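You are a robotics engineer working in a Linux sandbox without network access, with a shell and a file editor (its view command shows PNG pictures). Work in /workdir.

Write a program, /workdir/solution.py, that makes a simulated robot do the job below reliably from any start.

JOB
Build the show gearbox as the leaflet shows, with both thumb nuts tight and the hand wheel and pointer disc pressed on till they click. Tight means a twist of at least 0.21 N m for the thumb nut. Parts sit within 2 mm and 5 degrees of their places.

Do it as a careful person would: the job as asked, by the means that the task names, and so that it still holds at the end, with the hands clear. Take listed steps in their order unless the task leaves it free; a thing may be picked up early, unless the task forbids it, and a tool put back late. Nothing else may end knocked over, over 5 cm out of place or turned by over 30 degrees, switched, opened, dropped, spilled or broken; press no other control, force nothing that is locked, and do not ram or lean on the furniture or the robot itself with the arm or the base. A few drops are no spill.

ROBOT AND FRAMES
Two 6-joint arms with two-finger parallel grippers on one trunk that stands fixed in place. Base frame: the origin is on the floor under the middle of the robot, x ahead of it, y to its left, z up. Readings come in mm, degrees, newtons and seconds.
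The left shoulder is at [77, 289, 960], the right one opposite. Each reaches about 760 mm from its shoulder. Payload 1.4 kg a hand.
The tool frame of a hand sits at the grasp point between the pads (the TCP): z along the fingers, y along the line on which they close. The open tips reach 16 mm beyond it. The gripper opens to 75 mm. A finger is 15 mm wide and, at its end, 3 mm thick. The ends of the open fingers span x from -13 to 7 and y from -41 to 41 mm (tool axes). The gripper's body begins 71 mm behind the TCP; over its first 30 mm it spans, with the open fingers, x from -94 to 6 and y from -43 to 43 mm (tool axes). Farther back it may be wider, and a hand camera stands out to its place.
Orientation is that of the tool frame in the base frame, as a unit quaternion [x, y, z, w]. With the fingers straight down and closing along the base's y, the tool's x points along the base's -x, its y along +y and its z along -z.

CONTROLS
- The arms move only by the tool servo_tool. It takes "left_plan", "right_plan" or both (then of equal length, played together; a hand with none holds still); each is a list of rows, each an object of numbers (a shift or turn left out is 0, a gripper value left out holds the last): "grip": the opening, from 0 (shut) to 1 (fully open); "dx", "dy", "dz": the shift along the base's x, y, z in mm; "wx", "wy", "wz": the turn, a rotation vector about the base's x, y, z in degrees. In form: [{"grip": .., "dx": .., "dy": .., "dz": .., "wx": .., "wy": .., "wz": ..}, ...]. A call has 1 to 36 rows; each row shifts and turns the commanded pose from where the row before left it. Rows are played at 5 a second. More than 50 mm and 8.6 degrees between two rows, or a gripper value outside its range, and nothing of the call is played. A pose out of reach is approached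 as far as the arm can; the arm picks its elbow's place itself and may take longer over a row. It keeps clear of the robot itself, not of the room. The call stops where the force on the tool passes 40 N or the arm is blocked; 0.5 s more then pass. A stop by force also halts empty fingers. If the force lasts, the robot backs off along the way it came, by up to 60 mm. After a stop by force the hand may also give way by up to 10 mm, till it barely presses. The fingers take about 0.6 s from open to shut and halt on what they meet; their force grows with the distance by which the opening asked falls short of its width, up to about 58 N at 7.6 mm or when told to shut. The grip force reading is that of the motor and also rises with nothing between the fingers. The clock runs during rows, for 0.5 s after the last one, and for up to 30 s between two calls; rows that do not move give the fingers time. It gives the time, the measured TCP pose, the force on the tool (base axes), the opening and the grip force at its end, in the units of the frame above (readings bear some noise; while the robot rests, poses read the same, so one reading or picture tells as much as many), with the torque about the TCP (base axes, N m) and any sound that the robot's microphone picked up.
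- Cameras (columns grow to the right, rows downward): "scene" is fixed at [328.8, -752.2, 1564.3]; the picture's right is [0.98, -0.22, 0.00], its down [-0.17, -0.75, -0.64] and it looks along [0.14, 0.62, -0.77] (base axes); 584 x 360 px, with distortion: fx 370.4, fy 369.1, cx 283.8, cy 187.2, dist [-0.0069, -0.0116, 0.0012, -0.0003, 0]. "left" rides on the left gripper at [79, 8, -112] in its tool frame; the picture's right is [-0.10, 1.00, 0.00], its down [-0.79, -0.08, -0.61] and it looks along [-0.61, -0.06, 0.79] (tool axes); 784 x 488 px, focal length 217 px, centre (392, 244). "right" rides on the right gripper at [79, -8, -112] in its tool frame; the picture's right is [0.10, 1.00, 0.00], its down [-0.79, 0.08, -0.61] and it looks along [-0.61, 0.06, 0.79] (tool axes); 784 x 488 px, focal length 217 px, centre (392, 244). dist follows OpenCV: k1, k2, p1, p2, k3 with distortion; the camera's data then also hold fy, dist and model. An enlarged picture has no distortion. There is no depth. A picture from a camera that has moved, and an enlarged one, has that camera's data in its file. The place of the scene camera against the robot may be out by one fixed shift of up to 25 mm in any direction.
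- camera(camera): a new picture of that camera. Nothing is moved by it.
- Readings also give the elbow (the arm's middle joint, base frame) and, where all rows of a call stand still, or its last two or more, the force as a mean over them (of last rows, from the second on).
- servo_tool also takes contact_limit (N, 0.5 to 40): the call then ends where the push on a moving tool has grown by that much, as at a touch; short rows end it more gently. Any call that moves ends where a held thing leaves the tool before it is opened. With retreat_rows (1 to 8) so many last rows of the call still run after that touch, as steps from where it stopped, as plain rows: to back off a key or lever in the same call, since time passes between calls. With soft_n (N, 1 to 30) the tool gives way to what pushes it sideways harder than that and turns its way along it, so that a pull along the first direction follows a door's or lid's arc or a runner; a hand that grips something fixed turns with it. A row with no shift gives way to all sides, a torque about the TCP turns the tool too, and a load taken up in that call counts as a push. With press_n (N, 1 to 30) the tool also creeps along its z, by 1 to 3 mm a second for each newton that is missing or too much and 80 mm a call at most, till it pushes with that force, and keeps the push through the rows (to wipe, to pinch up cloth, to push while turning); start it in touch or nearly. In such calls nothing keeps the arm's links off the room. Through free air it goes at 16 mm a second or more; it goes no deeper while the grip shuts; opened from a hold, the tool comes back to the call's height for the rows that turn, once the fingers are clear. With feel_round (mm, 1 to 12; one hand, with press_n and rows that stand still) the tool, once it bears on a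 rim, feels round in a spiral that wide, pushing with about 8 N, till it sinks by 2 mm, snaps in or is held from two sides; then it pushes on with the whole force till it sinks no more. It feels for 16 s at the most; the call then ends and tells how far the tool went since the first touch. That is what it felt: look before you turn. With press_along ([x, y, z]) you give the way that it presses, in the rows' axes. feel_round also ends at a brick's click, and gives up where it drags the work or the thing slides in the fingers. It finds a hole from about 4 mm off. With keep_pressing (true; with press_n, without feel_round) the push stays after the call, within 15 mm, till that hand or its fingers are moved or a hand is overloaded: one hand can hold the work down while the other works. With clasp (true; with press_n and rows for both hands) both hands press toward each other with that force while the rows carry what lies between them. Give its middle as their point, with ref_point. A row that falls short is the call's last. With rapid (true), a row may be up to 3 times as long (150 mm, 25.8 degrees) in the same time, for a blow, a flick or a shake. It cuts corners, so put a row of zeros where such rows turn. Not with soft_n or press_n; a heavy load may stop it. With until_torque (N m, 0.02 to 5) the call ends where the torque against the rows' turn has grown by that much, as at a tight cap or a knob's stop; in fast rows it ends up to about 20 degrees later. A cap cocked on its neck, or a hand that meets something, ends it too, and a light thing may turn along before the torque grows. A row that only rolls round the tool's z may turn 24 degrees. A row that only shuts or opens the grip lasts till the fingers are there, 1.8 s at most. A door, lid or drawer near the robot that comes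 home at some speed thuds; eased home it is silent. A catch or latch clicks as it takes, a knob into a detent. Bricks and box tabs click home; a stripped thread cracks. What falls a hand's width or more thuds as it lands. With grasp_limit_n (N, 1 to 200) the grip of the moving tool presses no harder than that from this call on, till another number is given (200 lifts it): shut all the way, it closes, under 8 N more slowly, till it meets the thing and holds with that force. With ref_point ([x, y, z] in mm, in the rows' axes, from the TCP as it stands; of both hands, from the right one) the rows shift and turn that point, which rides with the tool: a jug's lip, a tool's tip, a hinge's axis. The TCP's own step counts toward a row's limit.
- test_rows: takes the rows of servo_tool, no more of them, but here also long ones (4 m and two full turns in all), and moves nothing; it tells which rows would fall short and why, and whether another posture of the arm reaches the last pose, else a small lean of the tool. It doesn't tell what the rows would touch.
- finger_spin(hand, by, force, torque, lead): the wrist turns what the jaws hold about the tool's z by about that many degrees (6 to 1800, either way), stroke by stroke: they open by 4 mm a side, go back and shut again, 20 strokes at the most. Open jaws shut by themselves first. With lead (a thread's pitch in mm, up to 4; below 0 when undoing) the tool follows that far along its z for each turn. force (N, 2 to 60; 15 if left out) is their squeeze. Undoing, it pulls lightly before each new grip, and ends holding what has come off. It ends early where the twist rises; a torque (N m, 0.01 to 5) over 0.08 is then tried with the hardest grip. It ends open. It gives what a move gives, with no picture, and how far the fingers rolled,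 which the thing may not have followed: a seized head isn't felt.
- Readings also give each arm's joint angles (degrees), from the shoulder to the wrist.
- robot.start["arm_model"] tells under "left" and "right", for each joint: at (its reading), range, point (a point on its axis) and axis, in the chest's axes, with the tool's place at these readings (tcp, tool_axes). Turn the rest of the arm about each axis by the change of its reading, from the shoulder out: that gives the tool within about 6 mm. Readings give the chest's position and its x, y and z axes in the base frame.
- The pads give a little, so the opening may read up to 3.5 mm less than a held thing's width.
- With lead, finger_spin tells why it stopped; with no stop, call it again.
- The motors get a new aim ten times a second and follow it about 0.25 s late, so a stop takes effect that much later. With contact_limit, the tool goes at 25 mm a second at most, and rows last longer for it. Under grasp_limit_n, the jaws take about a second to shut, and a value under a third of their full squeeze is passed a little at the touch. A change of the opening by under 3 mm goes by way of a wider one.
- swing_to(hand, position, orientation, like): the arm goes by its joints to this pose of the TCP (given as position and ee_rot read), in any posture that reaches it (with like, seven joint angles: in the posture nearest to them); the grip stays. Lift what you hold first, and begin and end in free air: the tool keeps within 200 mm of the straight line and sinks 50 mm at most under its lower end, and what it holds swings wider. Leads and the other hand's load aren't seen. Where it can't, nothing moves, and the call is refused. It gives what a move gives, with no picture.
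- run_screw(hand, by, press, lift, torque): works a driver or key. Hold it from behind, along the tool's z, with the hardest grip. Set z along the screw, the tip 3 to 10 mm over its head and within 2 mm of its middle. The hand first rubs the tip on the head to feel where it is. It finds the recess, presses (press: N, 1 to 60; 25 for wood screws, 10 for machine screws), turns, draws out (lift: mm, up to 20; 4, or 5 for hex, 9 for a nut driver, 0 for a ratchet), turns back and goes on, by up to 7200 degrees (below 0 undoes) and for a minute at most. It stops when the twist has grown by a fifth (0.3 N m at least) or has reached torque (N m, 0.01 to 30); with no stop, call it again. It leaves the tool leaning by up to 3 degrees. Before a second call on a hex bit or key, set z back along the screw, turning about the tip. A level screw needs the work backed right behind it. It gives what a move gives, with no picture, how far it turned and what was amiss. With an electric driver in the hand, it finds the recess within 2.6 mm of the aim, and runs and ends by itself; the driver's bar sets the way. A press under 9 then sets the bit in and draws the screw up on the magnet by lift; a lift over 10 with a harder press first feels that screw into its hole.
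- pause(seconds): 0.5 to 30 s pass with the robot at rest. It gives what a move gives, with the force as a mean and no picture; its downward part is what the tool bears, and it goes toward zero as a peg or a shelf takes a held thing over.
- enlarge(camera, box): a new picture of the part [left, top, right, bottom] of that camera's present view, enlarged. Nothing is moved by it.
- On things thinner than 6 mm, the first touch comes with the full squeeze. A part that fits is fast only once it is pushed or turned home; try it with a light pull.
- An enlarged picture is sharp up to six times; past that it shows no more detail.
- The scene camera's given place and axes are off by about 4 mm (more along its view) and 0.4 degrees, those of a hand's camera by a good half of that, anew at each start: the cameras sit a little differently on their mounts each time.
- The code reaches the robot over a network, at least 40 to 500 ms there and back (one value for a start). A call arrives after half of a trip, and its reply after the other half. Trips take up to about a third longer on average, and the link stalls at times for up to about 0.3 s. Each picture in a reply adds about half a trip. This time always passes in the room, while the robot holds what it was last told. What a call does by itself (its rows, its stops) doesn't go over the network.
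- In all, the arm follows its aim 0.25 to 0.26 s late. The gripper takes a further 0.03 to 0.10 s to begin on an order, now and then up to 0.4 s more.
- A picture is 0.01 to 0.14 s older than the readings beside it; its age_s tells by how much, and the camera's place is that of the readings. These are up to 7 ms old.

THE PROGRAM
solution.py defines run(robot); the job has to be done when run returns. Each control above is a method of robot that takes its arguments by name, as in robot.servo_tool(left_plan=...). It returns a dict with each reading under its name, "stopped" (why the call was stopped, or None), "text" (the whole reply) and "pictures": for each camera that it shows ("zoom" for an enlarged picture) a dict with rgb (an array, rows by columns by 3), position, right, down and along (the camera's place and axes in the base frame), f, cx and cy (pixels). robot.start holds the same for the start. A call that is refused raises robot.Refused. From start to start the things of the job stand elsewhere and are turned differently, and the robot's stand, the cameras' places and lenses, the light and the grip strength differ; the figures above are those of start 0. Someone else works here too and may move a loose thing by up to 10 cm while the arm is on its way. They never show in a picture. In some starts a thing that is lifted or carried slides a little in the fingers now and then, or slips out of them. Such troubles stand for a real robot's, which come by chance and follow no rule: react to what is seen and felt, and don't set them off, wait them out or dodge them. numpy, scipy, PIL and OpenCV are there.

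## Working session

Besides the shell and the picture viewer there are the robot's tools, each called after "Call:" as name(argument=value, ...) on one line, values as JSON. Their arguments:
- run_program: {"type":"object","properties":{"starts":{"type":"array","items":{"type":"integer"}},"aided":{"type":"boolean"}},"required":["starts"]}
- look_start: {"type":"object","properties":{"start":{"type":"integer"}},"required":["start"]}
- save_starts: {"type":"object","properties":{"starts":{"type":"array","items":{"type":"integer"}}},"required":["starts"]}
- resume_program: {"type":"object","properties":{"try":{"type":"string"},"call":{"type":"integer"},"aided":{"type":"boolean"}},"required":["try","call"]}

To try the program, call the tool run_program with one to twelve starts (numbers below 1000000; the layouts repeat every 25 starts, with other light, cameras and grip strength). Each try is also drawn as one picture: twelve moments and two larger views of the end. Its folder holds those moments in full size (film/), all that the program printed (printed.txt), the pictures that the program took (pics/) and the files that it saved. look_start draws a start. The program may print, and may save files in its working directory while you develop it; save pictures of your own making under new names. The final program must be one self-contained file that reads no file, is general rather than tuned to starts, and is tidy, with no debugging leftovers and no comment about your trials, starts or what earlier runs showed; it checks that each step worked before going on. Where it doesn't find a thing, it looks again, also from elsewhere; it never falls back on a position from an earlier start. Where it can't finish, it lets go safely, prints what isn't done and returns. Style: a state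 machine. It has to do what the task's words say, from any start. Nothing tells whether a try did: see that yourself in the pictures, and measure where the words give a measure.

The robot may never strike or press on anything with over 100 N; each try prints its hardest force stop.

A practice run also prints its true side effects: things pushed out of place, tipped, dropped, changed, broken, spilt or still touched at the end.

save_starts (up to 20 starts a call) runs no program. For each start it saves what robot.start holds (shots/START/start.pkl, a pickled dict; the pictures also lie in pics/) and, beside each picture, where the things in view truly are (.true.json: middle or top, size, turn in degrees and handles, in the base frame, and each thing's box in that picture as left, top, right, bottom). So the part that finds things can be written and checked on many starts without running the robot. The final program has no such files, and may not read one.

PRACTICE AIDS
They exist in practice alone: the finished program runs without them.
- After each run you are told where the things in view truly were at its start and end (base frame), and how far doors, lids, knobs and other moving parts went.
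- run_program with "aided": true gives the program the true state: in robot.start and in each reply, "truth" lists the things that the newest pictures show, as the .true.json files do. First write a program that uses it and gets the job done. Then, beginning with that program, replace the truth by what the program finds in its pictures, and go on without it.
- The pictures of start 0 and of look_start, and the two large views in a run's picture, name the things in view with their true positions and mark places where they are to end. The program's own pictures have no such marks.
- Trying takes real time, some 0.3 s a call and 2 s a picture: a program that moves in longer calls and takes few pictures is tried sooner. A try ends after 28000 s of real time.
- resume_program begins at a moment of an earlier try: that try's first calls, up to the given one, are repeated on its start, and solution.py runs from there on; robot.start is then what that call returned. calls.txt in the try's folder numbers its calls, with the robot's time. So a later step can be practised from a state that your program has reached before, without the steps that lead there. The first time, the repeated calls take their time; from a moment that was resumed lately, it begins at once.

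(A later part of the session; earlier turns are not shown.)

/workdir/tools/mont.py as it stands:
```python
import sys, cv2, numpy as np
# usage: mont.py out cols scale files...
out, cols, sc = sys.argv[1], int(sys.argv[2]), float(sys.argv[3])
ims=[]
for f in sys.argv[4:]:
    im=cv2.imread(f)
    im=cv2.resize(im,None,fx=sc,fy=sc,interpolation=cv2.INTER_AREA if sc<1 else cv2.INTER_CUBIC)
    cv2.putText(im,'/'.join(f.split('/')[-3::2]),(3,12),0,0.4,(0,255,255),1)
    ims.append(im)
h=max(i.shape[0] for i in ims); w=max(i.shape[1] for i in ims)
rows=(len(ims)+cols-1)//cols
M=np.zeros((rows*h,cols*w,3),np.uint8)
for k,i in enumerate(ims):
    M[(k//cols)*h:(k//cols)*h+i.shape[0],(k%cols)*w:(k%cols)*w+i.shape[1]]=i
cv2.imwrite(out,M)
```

```bash
cd /workdir; cat runs/004_start11/printed.txt; ls runs/004_start11/pics
```

```text
servo_tool real 0.74 []
time: 0.8
left_position: [289.6, 165.5, 1015.3]
left_ee_rot: [-0.001, 1.0, -0.003, 0.0]
left_contact_force: [-0.6, 0.6, 0.4]
left_mean force: [0.13, -0.15, 0.29]
left_torque: [0.01, 0.0, -0.02]
left_opening: 75.0
left_grasp_force: 0.0
left_joint angles: [26.0, 7.5, 0.0, 88.6, 83.8, 89.7, 26.1]
left_elbow: [109.0, 276.1, 1221.9]
right_position: [279.1, -437.1, 956.6]
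right_ee_rot: [0.002, 1.0, -0.009, 0.0]
right_contact_force: [-0.1, 0.1, 0.3]
right_mean force: [-0.12, 0.15, 0.0]
right_torque: [0.03, 0.02, -0.01]
right_opening: 75.0
right_grasp_force: 0.0
right_joint angles: [-27.0, 5.2, 0.0, 104.5, 69.8, 90.9, -26.8]
right_elbow: [99.1, -320.2, 1223.0]
right joints allow a turn about the tool's z of: [150.0, -90.0]
chest position: [-0.1, 0.1, 959.9]
chest axes: [[1.0, 0.0, 0.0], [0.0, 1.0, 0.0], [0.0, 0.0, 1.0]]
dict_keys(['stopped', 'text', 'time', 'left_position', 'left_ee_rot', 'left_contact_force', 'left_mean force', 'left_torque', 'left_opening', 'left_grasp_force', 'left_joint angles', 'left_elbow', 'right_position', 'right_ee_rot', 'right_contact_force', 'right_mean force', 'right_torque', 'right_opening', 'right_grasp_force', 'right_joint angles', 'right_elbow', "right joints allow a turn about the tool's z of", 'chest position', 'chest axes', 'pictures'])
0.8 [279.1, -437.1, 956.6] [-1.03  0.   -0.23] [-0.1, 0.1, 0.3] [-27.0, 5.2, 0.0, 104.5, 69.8, 90.9, -26.8] None
servo_tool real 0.62 []
1.9 [279.1, -437.1, 956.6] [-1.03  0.   -0.23] [0.0, 0.0, -0.6] [-27.0, 5.2, 0.0, 104.5, 69.8, 90.9, -26.8] None
servo_tool real 1.00 []
3.8 [426.0, -197.2, 957.0] [-0.34  0.11 -0.11] [-5.9, -1.4, -2.5] [14.2, 35.1, 0.0, 63.8, 81.3, 90.4, 14.3] None
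servo_tool real 0.78 []
5.0 [426.1, -196.5, 957.2] [-0.34  0.    0.  ] [-2.0, -0.2, -1.8] [14.3, 35.1, 0.0, 63.8, 81.2, 90.3, 14.3] None
servo_tool real 1.11 []
6.3 [428.5, -195.7, 879.8] [-0.23 -0.23 -0.23] [2.6, 1.3, 1.8] [14.3, 36.7, 0.0, 78.8, 64.3, 90.3, 14.5] None
servo_tool real 1.31 []
7.5 [428.3, -195.5, 879.6] [-0.23 -0.23 -0.23] [0.5, 0.2, 0.7] [14.3, 36.7, 0.0, 78.8, 64.3, 90.3, 14.5] None
dx 1 8.3 [428.4, -196.2, 877.6] [-0.46  0.11 -0.23] [-1.4, -1.1, 0.9] [14.2, 37.1, 0.0, 78.7, 64.4, 90.3, 14.5] None
dx 1 9.0 [430.0, -195.3, 877.8] [-0.46  0.   -0.23] [-3.3, -1.8, -0.5] [14.3, 37.4, 0.0, 78.2, 64.5, 90.3, 14.5] None
dx 1 9.8 [431.0, -193.8, 877.8] [-0.46  0.   -0.11] [-6.3, -1.9, -0.6] [14.5, 37.7, 0.0, 77.7, 64.7, 90.3, 14.5] None
dx 1 10.6 [432.3, -195.1, 877.9] [-0.34 -0.11 -0.23] [-3.8, -1.2, 0.1] [14.3, 37.9, 0.0, 77.3, 64.8, 90.4, 14.5] None
dx 1 11.4 [432.9, -194.4, 878.2] [-0.34 -0.11 -0.23] [-1.3, -0.9, 0.0] [14.3, 38.1, 0.0, 77.0, 65.0, 90.4, 14.5] None
dx 1 12.2 [434.2, -194.6, 878.5] [-0.34 -0.11 -0.23] [-3.1, -0.5, -0.6] [14.3, 38.3, 0.0, 76.6, 65.1, 90.4, 14.5] None
dx 1 12.9 [434.8, -194.7, 878.8] [-0.34 -0.11 -0.23] [-2.2, -0.7, 0.0] [14.2, 38.4, 0.0, 76.2, 65.3, 90.4, 14.5] None
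dx 1 13.7 [436.0, -194.4, 878.3] [-0.34 -0.11 -0.23] [-1.8, -0.2, 0.3] [14.2, 38.7, 0.0, 76.0, 65.3, 90.4, 14.5] None
dx -1 14.5 [436.0, -194.4, 878.3] [-0.34 -0.11 -0.23] [-1.6, 0.0, -0.5] [14.2, 38.7, 0.0, 76.0, 65.3, 90.4, 14.5] None
dx -1 15.3 [436.0, -194.4, 878.3] [-0.34 -0.11 -0.23] [-0.2, 0.3, -0.2] [14.2, 38.6, 0.0, 76.0, 65.3, 90.4, 14.5] None
dx -1 16.0 [433.6, -194.3, 876.7] [-0.46  0.23 -0.23] [6.3, 1.5, 0.4] [14.3, 38.5, 0.0, 76.6, 65.1, 90.4, 14.5] None
dx -1 16.8 [432.1, -195.5, 874.8] [-0.46  0.34 -0.23] [2.4, 0.6, 0.3] [14.2, 38.5, 0.0, 77.1, 64.9, 90.4, 14.5] None
dx -1 17.7 [431.1, -195.3, 873.9] [-0.46  0.46 -0.23] [2.1, 0.2, 0.5] [14.3, 38.4, 0.0, 77.5, 64.7, 90.4, 14.5] None
dx -1 18.4 [430.3, -195.2, 875.0] [-0.46  0.46 -0.23] [1.5, 1.1, 0.2] [14.3, 38.2, 0.0, 77.7, 64.8, 90.4, 14.5] None
dx -1 19.2 [429.9, -195.4, 875.2] [-0.46  0.46 -0.23] [3.7, 1.2, 0.9] [14.3, 38.0, 0.0, 77.8, 64.7, 90.4, 14.5] None
dx -1 20.0 [428.0, -195.2, 874.0] [-0.46  0.57 -0.11] [0.3, 0.3, -1.0] [14.4, 37.8, 0.0, 78.5, 64.4, 90.4, 14.5] None
dx -1 20.8 [427.6, -195.4, 874.3] [-0.46  0.46 -0.23] [4.3, 1.8, 0.6] [14.4, 37.6, 0.0, 78.7, 64.3, 90.4, 14.5] None
dx -1 21.5 [426.1, -196.0, 874.0] [-0.46  0.46 -0.23] [1.8, -0.3, -0.1] [14.4, 37.3, 0.0, 79.4, 64.0, 90.4, 14.5] None
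dx -1 22.3 [425.9, -196.7, 874.3] [-0.46  0.46 -0.34] [3.2, 0.4, 0.1] [14.3, 37.1, 0.0, 79.6, 63.9, 90.4, 14.6] None
dx -1 23.1 [423.8, -196.2, 874.2] [-0.46  0.46 -0.23] [2.9, -0.3, -0.7] [14.4, 36.8, 0.0, 80.1, 63.7, 90.4, 14.6] None
dx 1 23.9 [424.1, -196.6, 874.5] [-0.46  0.57 -0.23] [-0.2, -0.4, -0.4] [14.4, 36.8, 0.0, 80.0, 63.9, 90.4, 14.6] None
dx 1 24.6 [426.8, -195.8, 876.6] [-0.34  0.11 -0.23] [-2.5, -0.8, -0.3] [14.4, 36.9, 0.0, 79.4, 64.0, 90.4, 14.6] None
dx 1 25.4 [427.3, -195.8, 876.9] [-0.34  0.   -0.34] [-1.5, 0.2, 0.1] [14.3, 36.9, 0.0, 79.3, 64.0, 90.4, 14.6] None
dx 1 26.2 [428.2, -196.3, 877.4] [-0.46  0.   -0.46] [-4.9, 0.0, 0.4] [14.2, 37.0, 0.0, 79.0, 64.1, 90.4, 14.6] None
dy 1 27.0 [428.3, -195.2, 877.4] [-0.34 -0.11 -0.23] [-1.1, -1.1, 0.2] [14.4, 37.0, 0.0, 78.9, 64.1, 90.4, 14.6] None
dy 1 27.7 [429.0, -194.0, 877.3] [-0.34 -0.11 -0.23] [-0.6, 0.4, 0.0] [14.5, 37.2, 0.0, 78.5, 64.3, 90.4, 14.7] None
dy 1 28.5 [429.0, -193.4, 877.5] [-0.34 -0.11 -0.23] [-1.8, -0.9, -1.2] [14.6, 37.2, 0.0, 78.5, 64.3, 90.4, 14.8] None
dy 1 29.3 [428.6, -192.3, 877.5] [-0.34 -0.11 -0.23] [-1.6, -1.1, 0.7] [14.8, 37.2, 0.0, 78.5, 64.3, 90.4, 14.9] None
dy 1 30.1 [428.7, -192.4, 877.5] [-0.34 -0.11 -0.23] [-1.0, -1.1, 0.7] [14.7, 37.2, 0.0, 78.5, 64.3, 90.4, 14.9] None
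dy 1 30.8 [429.8, -191.3, 877.6] [-0.34 -0.11 -0.11] [-1.8, -1.1, -0.1] [14.9, 37.5, 0.0, 78.0, 64.4, 90.4, 15.0] None
dy 1 31.6 [429.7, -190.2, 877.8] [-0.34 -0.23 -0.11] [-1.5, -0.6, -0.2] [15.0, 37.5, 0.0, 78.0, 64.5, 90.4, 15.1] None
dy 1 32.4 [429.5, -188.7, 877.8] [-0.34 -0.11 -0.11] [1.2, 0.6, -0.1] [15.2, 37.6, 0.0, 77.8, 64.6, 90.4, 15.3] None
dy -1 33.1 [429.5, -188.7, 877.8] [-0.34 -0.11 -0.11] [-1.6, 0.2, -0.6] [15.2, 37.6, 0.0, 77.8, 64.6, 90.4, 15.3] None
dy -1 33.9 [429.6, -189.3, 877.8] [-0.34 -0.11 -0.23] [0.5, 0.1, 0.9] [15.1, 37.6, 0.0, 77.8, 64.6, 90.4, 15.3] None
dy -1 34.7 [429.7, -190.1, 877.8] [-0.34 -0.11 -0.34] [-1.4, -0.2, -0.7] [15.0, 37.6, 0.0, 77.8, 64.6, 90.4, 15.3] None
dy -1 35.5 [429.5, -190.5, 877.6] [-0.34  0.   -0.34] [0.8, 0.5, 0.0] [15.0, 37.6, 0.0, 77.9, 64.6, 90.4, 15.2] None
dy -1 36.3 [428.8, -191.5, 876.8] [-0.34  0.11 -0.34] [1.0, 1.0, -0.2] [14.8, 37.6, 0.0, 78.1, 64.5, 90.4, 15.1] None
dy -1 37.0 [428.8, -191.5, 876.8] [-0.46  0.11 -0.34] [0.0, 0.1, 0.4] [14.9, 37.6, 0.0, 78.1, 64.5, 90.4, 15.1] None
dy -1 37.8 [429.2, -193.1, 876.9] [-0.46  0.11 -0.34] [0.5, 0.8, 0.0] [14.6, 37.6, 0.0, 78.1, 64.5, 90.4, 14.9] None
dy -1 38.6 [429.6, -194.0, 876.8] [-0.46  0.11 -0.34] [0.0, 0.8, 0.9] [14.5, 37.6, 0.0, 78.1, 64.5, 90.4, 14.8] None
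dy -1 39.4 [429.8, -194.8, 876.8] [-0.46  0.11 -0.34] [0.8, 0.0, -0.3] [14.4, 37.6, 0.0, 78.1, 64.5, 90.4, 14.7] None
dy -1 40.1 [428.7, -196.0, 875.6] [-0.46  0.34 -0.23] [1.4, 1.4, 0.6] [14.3, 37.6, 0.0, 78.4, 64.4, 90.4, 14.6] None
dy -1 40.9 [428.8, -197.3, 875.3] [-0.57  0.46 -0.34] [1.7, 0.7, 0.1] [14.1, 37.6, 0.0, 78.5, 64.4, 90.4, 14.4] None
dy -1 41.7 [428.4, -197.4, 874.9] [-0.57  0.46 -0.34] [2.0, 0.7, 0.3] [14.1, 37.6, 0.0, 78.6, 64.3, 90.4, 14.4] None
dy 1 42.5 [428.4, -197.4, 874.9] [-0.57  0.46 -0.34] [1.5, 1.1, 0.4] [14.1, 37.6, 0.0, 78.7, 64.4, 90.4, 14.4] None
dy 1 43.3 [428.3, -197.1, 874.9] [-0.57  0.46 -0.34] [1.1, 0.3, 0.4] [14.1, 37.6, 0.0, 78.6, 64.4, 90.4, 14.4] None
dy 1 44.0 [428.2, -196.5, 874.8] [-0.57  0.46 -0.23] [0.4, -0.4, 0.2] [14.2, 37.6, 0.0, 78.6, 64.4, 90.4, 14.5] None
dy 1 44.8 [428.1, -196.2, 874.8] [-0.57  0.46 -0.23] [0.4, -0.2, -0.3] [14.3, 37.6, 0.0, 78.6, 64.4, 90.4, 14.5] None
dz 1 45.6 [428.0, -196.0, 874.9] [-0.57  0.46 -0.23] [0.5, 0.4, -0.6] [14.3, 37.6, 0.0, 78.6, 64.4, 90.4, 14.5] None
dz 1 46.4 [427.8, -196.0, 875.1] [-0.57  0.46 -0.23] [-0.2, -0.4, -1.5] [14.3, 37.6, 0.0, 78.6, 64.5, 90.4, 14.5] None
dz 1 47.1 [427.8, -195.9, 875.8] [-0.57  0.57 -0.11] [0.5, -0.4, -0.1] [14.3, 37.6, 0.0, 78.5, 64.7, 90.4, 14.5] None
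dz 1 47.9 [428.5, -195.8, 877.2] [-0.57  0.34 -0.11] [-1.0, -0.5, -0.6] [14.3, 37.6, 0.0, 78.1, 64.9, 90.4, 14.5] None
dz 1 48.7 [428.6, -196.3, 877.6] [-0.46  0.34 -0.23] [0.6, 0.8, -0.3] [14.3, 37.5, 0.0, 78.1, 64.9, 90.4, 14.4] None
dz 1 49.6 [427.6, -195.5, 878.1] [-0.57  0.57 -0.11] [-3.9, -0.5, -1.4] [14.4, 37.5, 0.0, 78.0, 65.2, 90.4, 14.5] None
dz 1 50.4 [427.6, -197.0, 879.9] [-0.57  0.69 -0.34] [-3.7, -1.4, -0.4] [14.2, 37.4, 0.0, 77.8, 65.6, 90.4, 14.5] None
dz 1 51.1 [427.8, -196.7, 880.7] [-0.57  0.57 -0.23] [0.4, 0.2, -0.5] [14.2, 37.4, 0.0, 77.7, 65.7, 90.4, 14.5] None
dz -1 51.9 [428.3, -196.2, 880.9] [-0.57  0.46 -0.23] [-0.1, 0.2, -0.1] [14.3, 37.4, 0.0, 77.5, 65.7, 90.4, 14.5] None
dz -1 52.7 [428.4, -196.5, 881.0] [-0.57  0.46 -0.23] [1.1, -0.1, -0.2] [14.2, 37.4, 0.0, 77.6, 65.7, 90.4, 14.5] None
dz -1 53.5 [428.7, -196.2, 880.7] [-0.57  0.46 -0.23] [-0.5, 0.1, 1.1] [14.3, 37.4, 0.0, 77.6, 65.6, 90.4, 14.5] None
dz -1 54.3 [429.1, -195.9, 880.7] [-0.46  0.34 -0.23] [0.6, 0.3, 1.2] [14.3, 37.4, 0.0, 77.6, 65.5, 90.4, 14.5] None
dz -1 55.0 [428.4, -195.8, 879.6] [-0.46  0.34 -0.11] [1.4, 0.6, 0.6] [14.3, 37.4, 0.0, 77.9, 65.2, 90.4, 14.5] None
dz -1 55.8 [428.1, -195.9, 878.0] [-0.57  0.46 -0.11] [0.7, 0.6, 0.1] [14.3, 37.4, 0.0, 78.3, 64.9, 90.4, 14.5] None
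dz -1 56.6 [428.1, -195.9, 878.0] [-0.57  0.46 -0.11] [-0.1, -1.4, 0.2] [14.3, 37.4, 0.0, 78.2, 64.9, 90.4, 14.5] None
dz -1 57.5 [428.6, -196.4, 876.8] [-0.46  0.23 -0.23] [2.3, 0.4, 0.9] [14.2, 37.3, 0.0, 78.6, 64.4, 90.4, 14.4] None
dz -1 58.2 [428.1, -196.0, 875.7] [-0.46  0.23 -0.23] [1.1, 0.6, -0.1] [14.3, 37.3, 0.0, 78.8, 64.2, 90.5, 14.5] None
dz -1 59.0 [428.1, -195.9, 875.7] [-0.46  0.23 -0.23] [0.3, 0.0, 0.7] [14.3, 37.4, 0.0, 78.7, 64.2, 90.5, 14.5] None
dz -1 59.8 [429.6, -196.9, 875.6] [-0.46 -0.11 -0.34] [3.8, 1.8, 0.5] [14.1, 37.3, 0.0, 78.8, 63.9, 90.5, 14.4] None
dz -1 60.6 [429.5, -195.9, 875.3] [-0.46  0.   -0.23] [0.0, -0.2, 0.1] [14.3, 37.4, 0.0, 78.8, 63.9, 90.5, 14.5] None
dz 1 61.4 [429.5, -195.9, 875.3] [-0.46  0.   -0.23] [-0.4, 0.6, 0.7] [14.3, 37.4, 0.0, 78.8, 63.9, 90.5, 14.5] None
dz 1 62.1 [429.6, -196.2, 875.5] [-0.46 -0.11 -0.23] [3.4, 0.7, 0.3] [14.2, 37.3, 0.0, 78.8, 63.9, 90.5, 14.5] None
dz 1 62.9 [429.2, -196.2, 875.5] [-0.46  0.   -0.23] [-1.1, -0.8, -0.1] [14.3, 37.4, 0.0, 78.8, 64.0, 90.5, 14.5] None
dz 1 63.7 [429.2, -196.1, 875.4] [-0.46  0.   -0.23] [-0.7, -0.4, 0.4] [14.3, 37.4, 0.0, 78.8, 64.0, 90.5, 14.5] None
camera real 1.18 ['right']
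taken dict_keys(['stopped', 'text', 'taken', 'pictures']) {'position': array([ 350.2, -202.8,  987.5]), 'right': array([-0.0936,  0.9956, -0.008 ]), 'down': array([0.7875, 0.0789, 0.6112]), 'along': array([ 0.6092,  0.0508, -0.7914]), 'f': 216.8, 'cx': 392.0, 'cy': 244.0, 'age_s': 0.021}
enlarge real 1.07 ['zoom']
4.07 times; it has an f, cx and cy of its own dict_keys(['stopped', 'text', '4.07 times; it has an f, cx and cy of its own', 'pictures']) {'position': array([ 350.2, -202.8,  987.5]), 'right': array([-0.0936,  0.9956, -0.008 ]), 'down': array([0.7875, 0.0789, 0.6112]), 'along': array([ 0.6092,  0.0508, -0.7914]), 'f': 881.6, 'cx': 400.1, 'cy': 260.3, 'age_s': 0.017} (488, 784, 3)
enlarge real 0.84 ['zoom']
4.07 times; it has an f, cx and cy of its own dict_keys(['stopped', 'text', '4.07 times; it has an f, cx and cy of its own', 'pictures']) {'position': array([ 350.2, -202.8,  987.5]), 'right': array([-0.0936,  0.9956, -0.008 ]), 'down': array([0.7875, 0.0789, 0.6112]), 'along': array([ 0.6092,  0.0508, -0.7914]), 'f': 881.6, 'cx': 400.1, 'cy': 260.3, 'age_s': 0.023} (488, 784, 3)
test_rows real 0.21 []
{'stopped': None, 'text': 'right hand would fall short: row 1 (row 1: joint 4 at its end (1 is at the shoulder); short by 315.0 mm and 0.0 degrees; no clear posture reaches the last pose from here)', 'right hand would fall short': 'row 1 (row 1: joint 4 at its end (1 is at the shoulder); short by 315.0 mm and 0.0 degrees; no clear posture reaches the last pose from here)', 'pictures': {}}
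test_rows real 0.17 []
{'stopped': None, 'text': 'every row is in reach', 'every row is in reach': '', 'pictures': {}}
pause real 0.75 []
{'stopped': None, 'text': 'time: 65.3\nleft_position: [289.5, 165.5, 1015.3]\nleft_ee_rot: [-0.001, 1.0, -0.003, 0.0]\nleft_contact_force: [-0.3, 0.2, -0.2]\nleft_mean force: [0.03, -0.06, 0.0]\nleft_torque: [-0.01, 0.02, 0.01]\nleft_opening: 75.0\nleft_grasp_force: 0.1\nleft_joint angles: [26.0, 7.5, 0.0, 88.6, 83.8, 89.7, 26.1]\nleft_elbow: [109.0, 276.1, 1221.9]\nright_position: [429.3, -196.1, 875.4]\nright_ee_rot: [0.002, 1.0, -0.004, 0.0]\nright_contact_force: [-0.1, -0.6, -0.2]\nright_mean force: [-0.43, -0.27, -0.14]\nright_torque: [0.04, 0.04, -0.01]\nright_opening: 75.0\nright_grasp_force: 0.1\nright_joint angles: [14.3, 37.4, 0.0, 78.8, 64.0, 90.5, 14.5]\nright_elbow: [235.1, -256.0, 1170.0]\nchest position: [-0.1, 0.1, 959.9]\nchest axes: [[1.0, 0.0, 0.0], [0.0, 1.0, 0.0], [0.0, 0.0, 1.0]]', 'time': 65.3, 'left_position': [289.5, 165.5, 1015.3], 'left_ee_rot': [-0.001, 1.0, -0.003, 0.0], 'left_contact_force': [-0.3, 0.2, -0.2], 'left_mean force': [0.03, -0.06, 0.0], 'left_torque': [-0.01, 0.02, 0.01], 'left_opening': 75.0, 'left_grasp_force': 0.1, 'left_joint angles': [26.0, 7.5, 0.0, 88.6, 83.8, 89.7, 26.1], 'left_elbow': [109.0, 276.1, 1221.9], 'right_position': [429.3, -196.1, 875.4], 'right_ee_rot': [0.002, 1.0, -0.004, 0.0], 'right_contact_force': [-0.1, -0.6, -0.2], 'right_mean force': [-0.43, -0.27, -0.14], 'right_torque': [0.04, 0.04, -0.01], 'right_opening': 75.0, 'right_grasp_force': 0.1, 'right_joint angles': [14.3, 37.4, 0.0, 78.8, 64.0, 90.5, 14.5], 'right_elbow': [235.1, -256.0, 1170.0], 'chest position': [-0.1, 0.1, 959.9], 'chest axes': [[1.0, 0.0, 0.0], [0.0, 1.0, 0.0], [0.0, 0.0, 1.0]], 'pictures': {}}
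000_left.json
000_left.png
000_right.json
000_right.png
000_scene.json
000_scene.png
090_right.json
090_right.png
091_zoom.json
091_zoom.png
092_zoom.json
092_zoom.png
```

```bash
cd /workdir
cat > tools/kin.py <<'EOF'
import numpy as np, pickle
from scipy.spatial.transform import Rotation as Rot
from scipy.optimize import least_squares
def fk(m,q):
    R=np.eye(3); t=np.zeros(3)
    for i in range(7):
        a=np.array(m['axis'][i]); 
        if not a.any(): continue
        p=np.array(m['point'][i]); Ri=Rot.from_rotvec(a/np.linalg.norm(a)*np.radians(q[i]-m['at'][i])).as_matrix()
        t=t+R@(p-Ri@p); R=R@Ri
    return R@np.array(m['tcp'])+t+[0,0,960], R@np.array(m['tool_axes']).T
DOWN=np.diag([-1.,1,-1])
if __name__=='__main__':
    d=pickle.load(open('/workdir/shots/0/start.pkl','rb')); m=d['arm_model']['left']
    rg=np.array(m['range']); idx=[0,1,3,4,5,6]
    for z in (750,800,850,900,950):
      for yaw in (0,60,100):
        q=np.array(m['at']); ok=[]
        for r in range(100,760,10):
            P=np.array([60+r,300,z]); R=Rot.from_euler('z',yaw,degrees=True).as_matrix()@DOWN
            def f(x):
                qq=np.zeros(7); qq[idx]=x; p,RR=fk(m,qq); return np.r_[p-P,200*Rot.from_matrix(RR@R.T).as_rotvec()]
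            s=least_squares(f,np.array([0,30,90,60,90,0.]),bounds=(rg[idx,0],rg[idx,1]))
            if s.cost<0.5: ok.append((r,s.x.round()))
        print(z,yaw,ok[0],ok[-1])
EOF
python3 tools/kin.py
```

```text
750 0 (100, array([  0.,   6., 165.,   9.,  90.,   0.])) (490, array([ 0., 83., 22., 75., 90.,  0.]))
750 60 (100, array([-17.,   3., 169.,   8.,  90.,  43.])) (510, array([-4., 82., 24., 74., 90., 56.]))
750 100 (100, array([-25.,  -3., 174.,   9.,  90.,  75.])) (540, array([-5., 83., 22., 76., 90., 95.]))
800 0 (100, array([  0., -12., 161.,  31.,  90.,   0.])) (480, array([ 0., 72., 31., 76., 90.,  0.]))
800 60 (100, array([-17., -17., 164.,  33.,  90.,  43.])) (500, array([-4., 72., 32., 76., 90., 56.]))
800 100 (100, array([-25., -26., 168.,  38.,  90.,  75.])) (530, array([-5., 73., 31., 77., 90., 95.]))
850 0 (100, array([  0., -23., 153.,  49.,  90.,   0.])) (470, array([ 0., 67., 30., 83., 90.,  0.]))
850 60 (100, array([-17., -28., 156.,  52.,  90.,  43.])) (490, array([-4., 67., 31., 82., 90., 56.]))
850 100 (100, array([-25., -36., 159.,  57.,  90.,  75.])) (520, array([-5., 67., 30., 83., 90., 95.]))
900 0 (100, array([  0., -28., 144.,  64.,  90.,   0.])) (450, array([ 0., 59., 35., 86., 90.,  0.]))
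900 60 (100, array([-17., -32., 146.,  66.,  90.,  43.])) (470, array([-4., 58., 36., 86., 90., 56.]))
900 100 (100, array([-25., -40., 149.,  71.,  90.,  75.])) (500, array([-5., 59., 35., 86., 90., 95.]))
950 0 (100, array([  0., -29., 133.,  76.,  90.,   0.])) (410, array([ 0., 45., 50., 86., 90.,  0.]))
950 60 (100, array([-17., -33., 135.,  78.,  90.,  43.])) (430, array([-5., 44., 50., 86., 90., 55.]))
950 100 (100, array([-25., -40., 137.,  82.,  90.,  75.])) (460, array([-5., 45., 49., 86., 90., 95.]))
```

```bash
cd /workdir
cat > tools/explore_base.py <<'EOF'
import pickle, time, numpy as np
from scipy.spatial.transform import Rotation as Rot
DOWN=np.diag([-1.,1,-1])
def orient(yaw,tilt):
    return Rot.from_euler('z',yaw,degrees=True).as_matrix()@Rot.from_euler('y',-tilt,degrees=True).as_matrix()@DOWN
class E:
    def __init__(s,robot):
        s.robot=robot; s.last=robot.start; s.log=[('start',{}, s.strip(robot.start))]; s.n=0
    def strip(s,r):
        d={a:b for a,b in r.items() if a!='pictures'}
        d['pictures']={c:{k:v for k,v in p.items() if k!='rgb'} for c,p in r['pictures'].items()}
        return d
    def call(s,name,**k):
        r=getattr(s.robot,name)(**k)
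        s.log.append((name,k,s.strip(r)))
        if 'left_position' in r: s.last=r
        return r
    def pose(s,h): return np.array(s.last[h+'_position']), Rot.from_quat(s.last[h+'_ee_rot']).as_matrix()
    def move(s,h,P,R,grip=None,step=40,**kw):
        p,r=s.pose(h); d=np.array(P)-p; w=Rot.from_matrix(R@r.T).as_rotvec(degrees=True)
        n=int(max(1,np.ceil(np.linalg.norm(d)/step),np.ceil(np.linalg.norm(w)/8)))
        row=dict(zip(('dx','dy','dz','wx','wy','wz'),map(float,np.r_[d,w]/n)))
        if grip is not None: row['grip']=grip
        return s.call('servo_tool',**{h+'_plan':[row]*n+[{'dx':0}]},**kw)
    def save(s): pickle.dump(s.log,open('log.pkl','wb'))
EOF
cat tools/explore_base.py > solution.py; cat >> solution.py <<'EOF'
def run(robot):
    e=E(robot)
    sc=robot.start['pictures']['scene']
    def zoom(P,half):
        v=np.array(P)-sc['position']; z=v@sc['along']; u=sc['cx']+sc['f']*(v@sc['right'])/z; w=sc['cy']+sc['f']*(v@sc['down'])/z
        k=half*sc['f']/z
        e.call('enlarge',camera='scene',box=[u-k*1.62,w-k,u+k*1.62,w+k])
    P=np.array([380,300,1000.])
    v=P-sc['position']; v/=np.linalg.norm(v)
    y=-v; z=np.array([0.6,0,-0.8]); z-=y*(z@y); z/=np.linalg.norm(z); R=np.c_[np.cross(y,z),y,z]
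    r=e.move('left',P,R,grip=0.0); print(r['stopped'],r['left_joint angles'])
    zoom(P-R[:,2]*90,130); zoom(P-R[:,2]*20,45)
    r=e.move('left',P,R,grip=1.0)
    R2=R@Rot.from_euler('z',45,degrees=True).as_matrix()
    r=e.move('left',P,R2); print(r['stopped'],r['left_joint angles'])
    zoom(P-R[:,2]*90,130); zoom(P-R[:,2]*20,60)
    R2=R@Rot.from_euler('z',-90,degrees=True).as_matrix()
    r=e.move('left',P,R2); print(r['stopped'],r['left_joint angles'])
    zoom(P-R[:,2]*90,130); zoom(P-R[:,2]*20,60)
    r=e.move('left',P,R2,grip=0.1)
    zoom(P-R[:,2]*90,130); zoom(P-R[:,2]*20,60)
    e.call('camera',camera='left')
    e.save()
EOF
```

```text
(no output)
```

Call:
run_program(starts=[2], aided=true)

```text
start 2: the program ran to its end; ended at 12 s after 14 calls; force stops 0; side effects: none; picture: runs/005_start2/film.png
truly, at the start (base frame, mm): steel shaft middle [551.0, 242.0, 774.0], turned -94.0 degrees; steel shaft middle [548.0, 202.0, 774.0], turned -94.0 degrees; steel shaft middle [545.0, 162.0, 774.0], turned -94.0 degrees; steel shaft middle [542.0, 122.0, 774.0], turned -94.0 degrees; input pinion middle [479.0, 272.0, 772.0], turned -53.0 degrees; double gear middle [414.0, -501.0, 752.0], turned 120.0 degrees; double gear middle [382.0, 197.0, 752.0], turned 14.0 degrees; output gear middle [402.0, -280.0, 759.0], turned -143.0 degrees; short spacer middle [624.0, 266.0, 746.0], turned -75.0 degrees; short spacer middle [593.0, -106.0, 746.0], turned -24.0 degrees; long spacer middle [540.0, -114.0, 752.0], turned -80.0 degrees; bridge plate middle [315.0, -90.0, 755.0], turned -90.0 degrees; pillar middle [259.0, -86.0, 759.0], turned -123.0 degrees; flanged bush middle [460.0, -364.0, 747.0], turned -67.0 degrees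; pillar middle [531.0, -437.0, 759.0], turned -145.0 degrees; flanged bush middle [380.0, -160.0, 747.0], turned 12.0 degrees
truly, at the end (base frame, mm): steel shaft middle [551.0, 242.0, 774.0], turned -94.0 degrees; steel shaft middle [548.0, 202.0, 774.0], turned -94.0 degrees; steel shaft middle [545.0, 162.0, 774.0], turned -94.0 degrees; steel shaft middle [542.0, 122.0, 774.0], turned -94.0 degrees; input pinion middle [479.0, 272.0, 772.0], turned -53.0 degrees; double gear middle [414.0, -501.0, 752.0], turned 120.0 degrees; double gear middle [382.0, 197.0, 752.0], turned 14.0 degrees; output gear middle [402.0, -280.0, 759.0], turned -143.0 degrees; short spacer middle [624.0, 266.0, 746.0], turned -75.0 degrees; short spacer middle [593.0, -106.0, 746.0], turned -24.0 degrees; long spacer middle [540.0, -114.0, 752.0], turned -80.0 degrees; bridge plate middle [315.0, -90.0, 755.0], turned -90.0 degrees; pillar middle [259.0, -86.0, 759.0], turned -123.0 degrees; flanged bush middle [460.0, -364.0, 747.0], turned -67.0 degrees; pillar middle [531.0, -437.0, 759.0], turned -145.0 degrees; flanged bush middle [380.0, -160.0, 747.0], turned 12.0 degrees
None [25.4, 1.2, 0.0, 114.4, 45.0, 150.9, 19.6]
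None [28.8, 5.9, 0.0, 115.9, 44.2, 151.9, -19.2]
None [22.7, -13.7, 0.0, 127.2, 42.3, 150.1, 103.5]
```

```bash
cd /workdir; ls runs/005_start2/pics runs/005_start2; python3 tools/mont.py view/a.png 3 1.0 runs/005_start2/pics/0*_zoom.png
```

```text
runs/005_start2:
calls.txt
film
film.png
log.pkl
pics
printed.txt
solution.py

runs/005_start2/pics:
000_left.json
000_left.png
000_right.json
000_right.png
000_scene.json
000_scene.png
002_zoom.json
002_zoom.png
003_zoom.json
003_zoom.png
007_zoom.json
007_zoom.png
008_zoom.json
008_zoom.png
010_zoom.json
010_zoom.png
011_zoom.json
011_zoom.png
014_zoom.json
014_zoom.png
015_zoom.json
015_zoom.png
016_left.json
016_left.png
```

View /workdir/view/a.png

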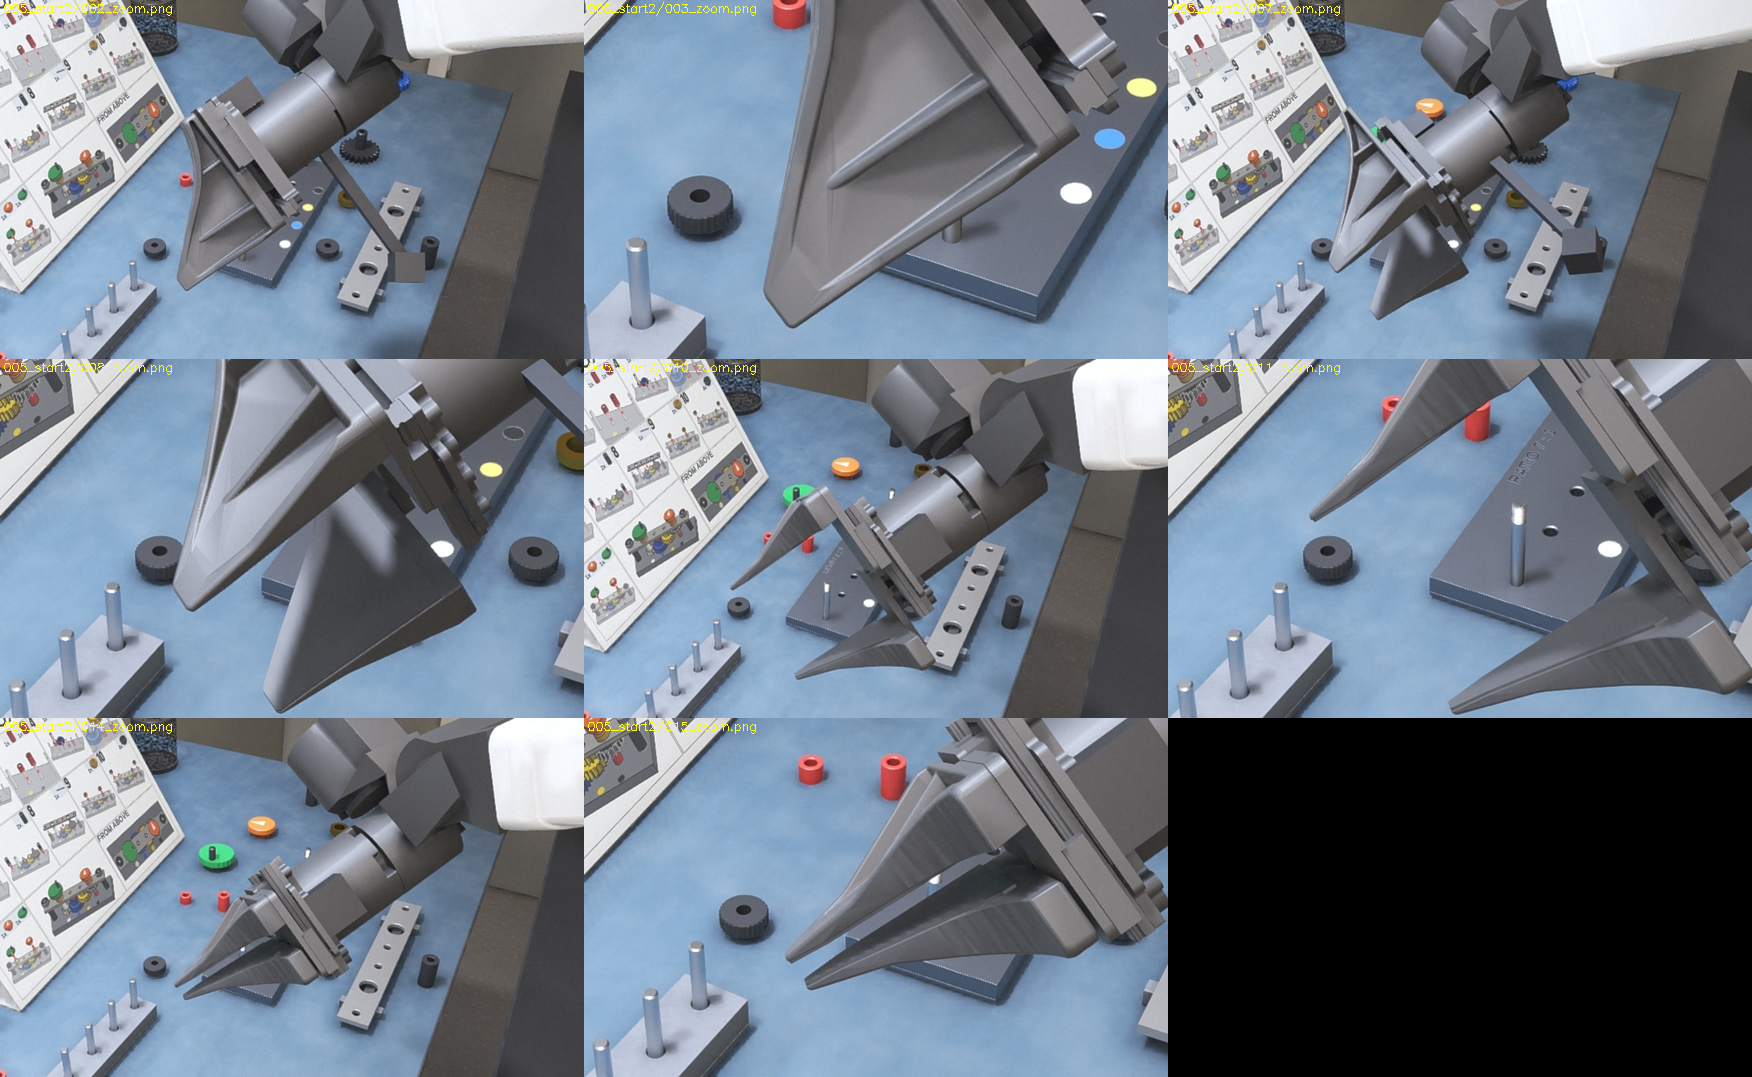

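```bash
cd /workdir
cat tools/explore_base.py > solution.py; cat >> solution.py <<'EOF'
def run(robot):
    e=E(robot); rng=np.random.default_rng(1)
    for h,sg in (('left',1),('right',-1)):
        e.move(h,[280,sg*420,960],orient(0,0))
    e.call('camera',camera='scene')
    for h,sg in (('right',-1),('left',1)):
        B=np.array([60,300*sg])
        for k in range(28):
            az=-sg*rng.uniform(-15,55); r=rng.uniform(250,560); z=rng.uniform(880,930)
            tmin=max(0,(r-420)/4.2); tilt=rng.uniform(tmin,max(tmin+5,35))
            yaw=az+rng.uniform(-1,1)*(70 if r<420 else 20)
            P=[B[0]+r*np.cos(np.radians(az)),B[1]+r*np.sin(np.radians(az)),z]
            rr=e.move(h,P,orient(yaw,tilt))
            if rr['stopped']: print(h,k,rr['stopped'])
            e.call('camera',camera=h)
        e.move(h,[280,sg*420,960],orient(0,0))
    e.save()
EOF
```

```text
(no output)
```

Call:
run_program(starts=[11,0], aided=true)

```text
start 11: the program ran to its end; ended at 152 s after 117 calls; force stops 0; side effects: none; picture: runs/006_start11/film.png
truly, at the start (base frame, mm): steel shaft middle [530.0, 230.0, 774.0], turned -90.0 degrees; steel shaft middle [530.0, 190.0, 774.0], turned -90.0 degrees; steel shaft middle [530.0, 150.0, 774.0], turned -90.0 degrees; steel shaft middle [530.0, 110.0, 774.0], turned -90.0 degrees; input pinion middle [554.0, 39.0, 772.0], turned 50.0 degrees; double gear middle [362.0, -406.0, 752.0], turned -125.0 degrees; double gear middle [381.0, 251.0, 752.0], turned 104.0 degrees; output gear middle [391.0, -310.0, 759.0], turned 27.0 degrees; short spacer middle [625.0, 264.0, 746.0], turned -137.0 degrees; short spacer middle [300.0, 170.0, 746.0], turned 177.0 degrees; long spacer middle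 [599.0, 142.0, 752.0], turned -137.0 degrees; bridge plate middle [302.0, -50.0, 755.0], turned -91.0 degrees; pillar middle [584.0, -128.0, 759.0], turned 93.0 degrees; flanged bush middle [371.0, -33.0, 747.0], turned -122.0 degrees; pillar middle [557.0, -329.0, 759.0], turned -118.0 degrees; flanged bush middle [555.0, -59.0, 747.0], turned 21.0 degrees
truly, at the end (base frame, mm): steel shaft middle [530.0, 230.0, 774.0], turned -90.0 degrees; steel shaft middle [530.0, 190.0, 774.0], turned -90.0 degrees; steel shaft middle [530.0, 150.0, 774.0], turned -90.0 degrees; steel shaft middle [530.0, 110.0, 774.0], turned -90.0 degrees; input pinion middle [554.0, 39.0, 772.0], turned 50.0 degrees; double gear middle [362.0, -406.0, 752.0], turned -125.0 degrees; double gear middle [381.0, 251.0, 752.0], turned 104.0 degrees; output gear middle [391.0, -310.0, 759.0], turned 27.0 degrees; short spacer middle [625.0, 264.0, 746.0], turned -137.0 degrees; short spacer middle [300.0, 170.0, 746.0], turned 177.0 degrees; long spacer middle [599.0, 142.0, 752.0], turned -137.0 degrees; bridge plate middle [302.0, -50.0, 755.0], turned -91.0 degrees; pillar middle [584.0, -128.0, 759.0], turned 93.0 degrees; flanged bush middle [371.0, -33.0, 747.0], turned -122.0 degrees; pillar middle [557.0, -329.0, 759.0], turned -118.0 degrees; flanged bush middle [555.0, -59.0, 747.0], turned 21.0 degrees

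start 0: the program ran to its end; ended at 171 s after 117 calls; force stops 0; side effects: none; picture: runs/006_start0/film.png
truly, at the start (base frame, mm): steel shaft middle [525.0, 181.0, 774.0], turned -100.0 degrees; steel shaft middle [518.0, 142.0, 774.0], turned -100.0 degrees; steel shaft middle [511.0, 103.0, 774.0], turned -100.0 degrees; steel shaft middle [503.0, 63.0, 774.0], turned -100.0 degrees; input pinion middle [602.0, 95.0, 772.0], turned 93.0 degrees; double gear middle [603.0, -136.0, 752.0], turned 166.0 degrees; double gear middle [402.0, 268.0, 752.0], turned -122.0 degrees; output gear middle [344.0, -463.0, 759.0], turned -119.0 degrees; short spacer middle [606.0, -10.0, 746.0], turned -148.0 degrees; short spacer middle [701.0, 115.0, 746.0], turned 83.0 degrees; long spacer middle [402.0, 75.0, 752.0], turned 120.0 degrees; bridge plate middle [299.0, -217.0, 755.0], turned -100.0 degrees; pillar middle [469.0, -304.0, 759.0], turned 117.0 degrees; flanged bush middle [351.0, -47.0, 747.0], turned 76.0 degrees; pillar middle [482.0, -426.0, 759.0], turned 78.0 degrees; flanged bush middle [496.0, -371.0, 747.0], turned 105.0 degrees
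truly, at the end (base frame, mm): steel shaft middle [525.0, 181.0, 774.0], turned -100.0 degrees; steel shaft middle [518.0, 142.0, 774.0], turned -100.0 degrees; steel shaft middle [511.0, 103.0, 774.0], turned -100.0 degrees; steel shaft middle [503.0, 63.0, 774.0], turned -100.0 degrees; input pinion middle [602.0, 95.0, 772.0], turned 93.0 degrees; double gear middle [603.0, -136.0, 752.0], turned 166.0 degrees; double gear middle [402.0, 268.0, 752.0], turned -122.0 degrees; output gear middle [344.0, -463.0, 759.0], turned -119.0 degrees; short spacer middle [606.0, -10.0, 746.0], turned -148.0 degrees; short spacer middle [701.0, 115.0, 746.0], turned 83.0 degrees; long spacer middle [402.0, 75.0, 752.0], turned 120.0 degrees; bridge plate middle [299.0, -217.0, 755.0], turned -100.0 degrees; pillar middle [469.0, -304.0, 759.0], turned 117.0 degrees; flanged bush middle [351.0, -47.0, 747.0], turned 76.0 degrees; pillar middle [482.0, -426.0, 759.0], turned 78.0 degrees; flanged bush middle [496.0, -371.0, 747.0], turned 105.0 degrees
```

```bash
cd /workdir; ls runs; python3 tools/mont.py view/a.png 3 0.75 $(ls runs/006_start11/pics/*_right.png | sed -n '2,7p') $(ls runs/007_start0/pics/*_left.png | sed -n '2,4p')
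```

```text
002_start0
003_start11
004_start11
005_start2
006_start0
006_start11ls: cannot access 'runs/007_start0/pics/*_left.png': No such file or directory
```

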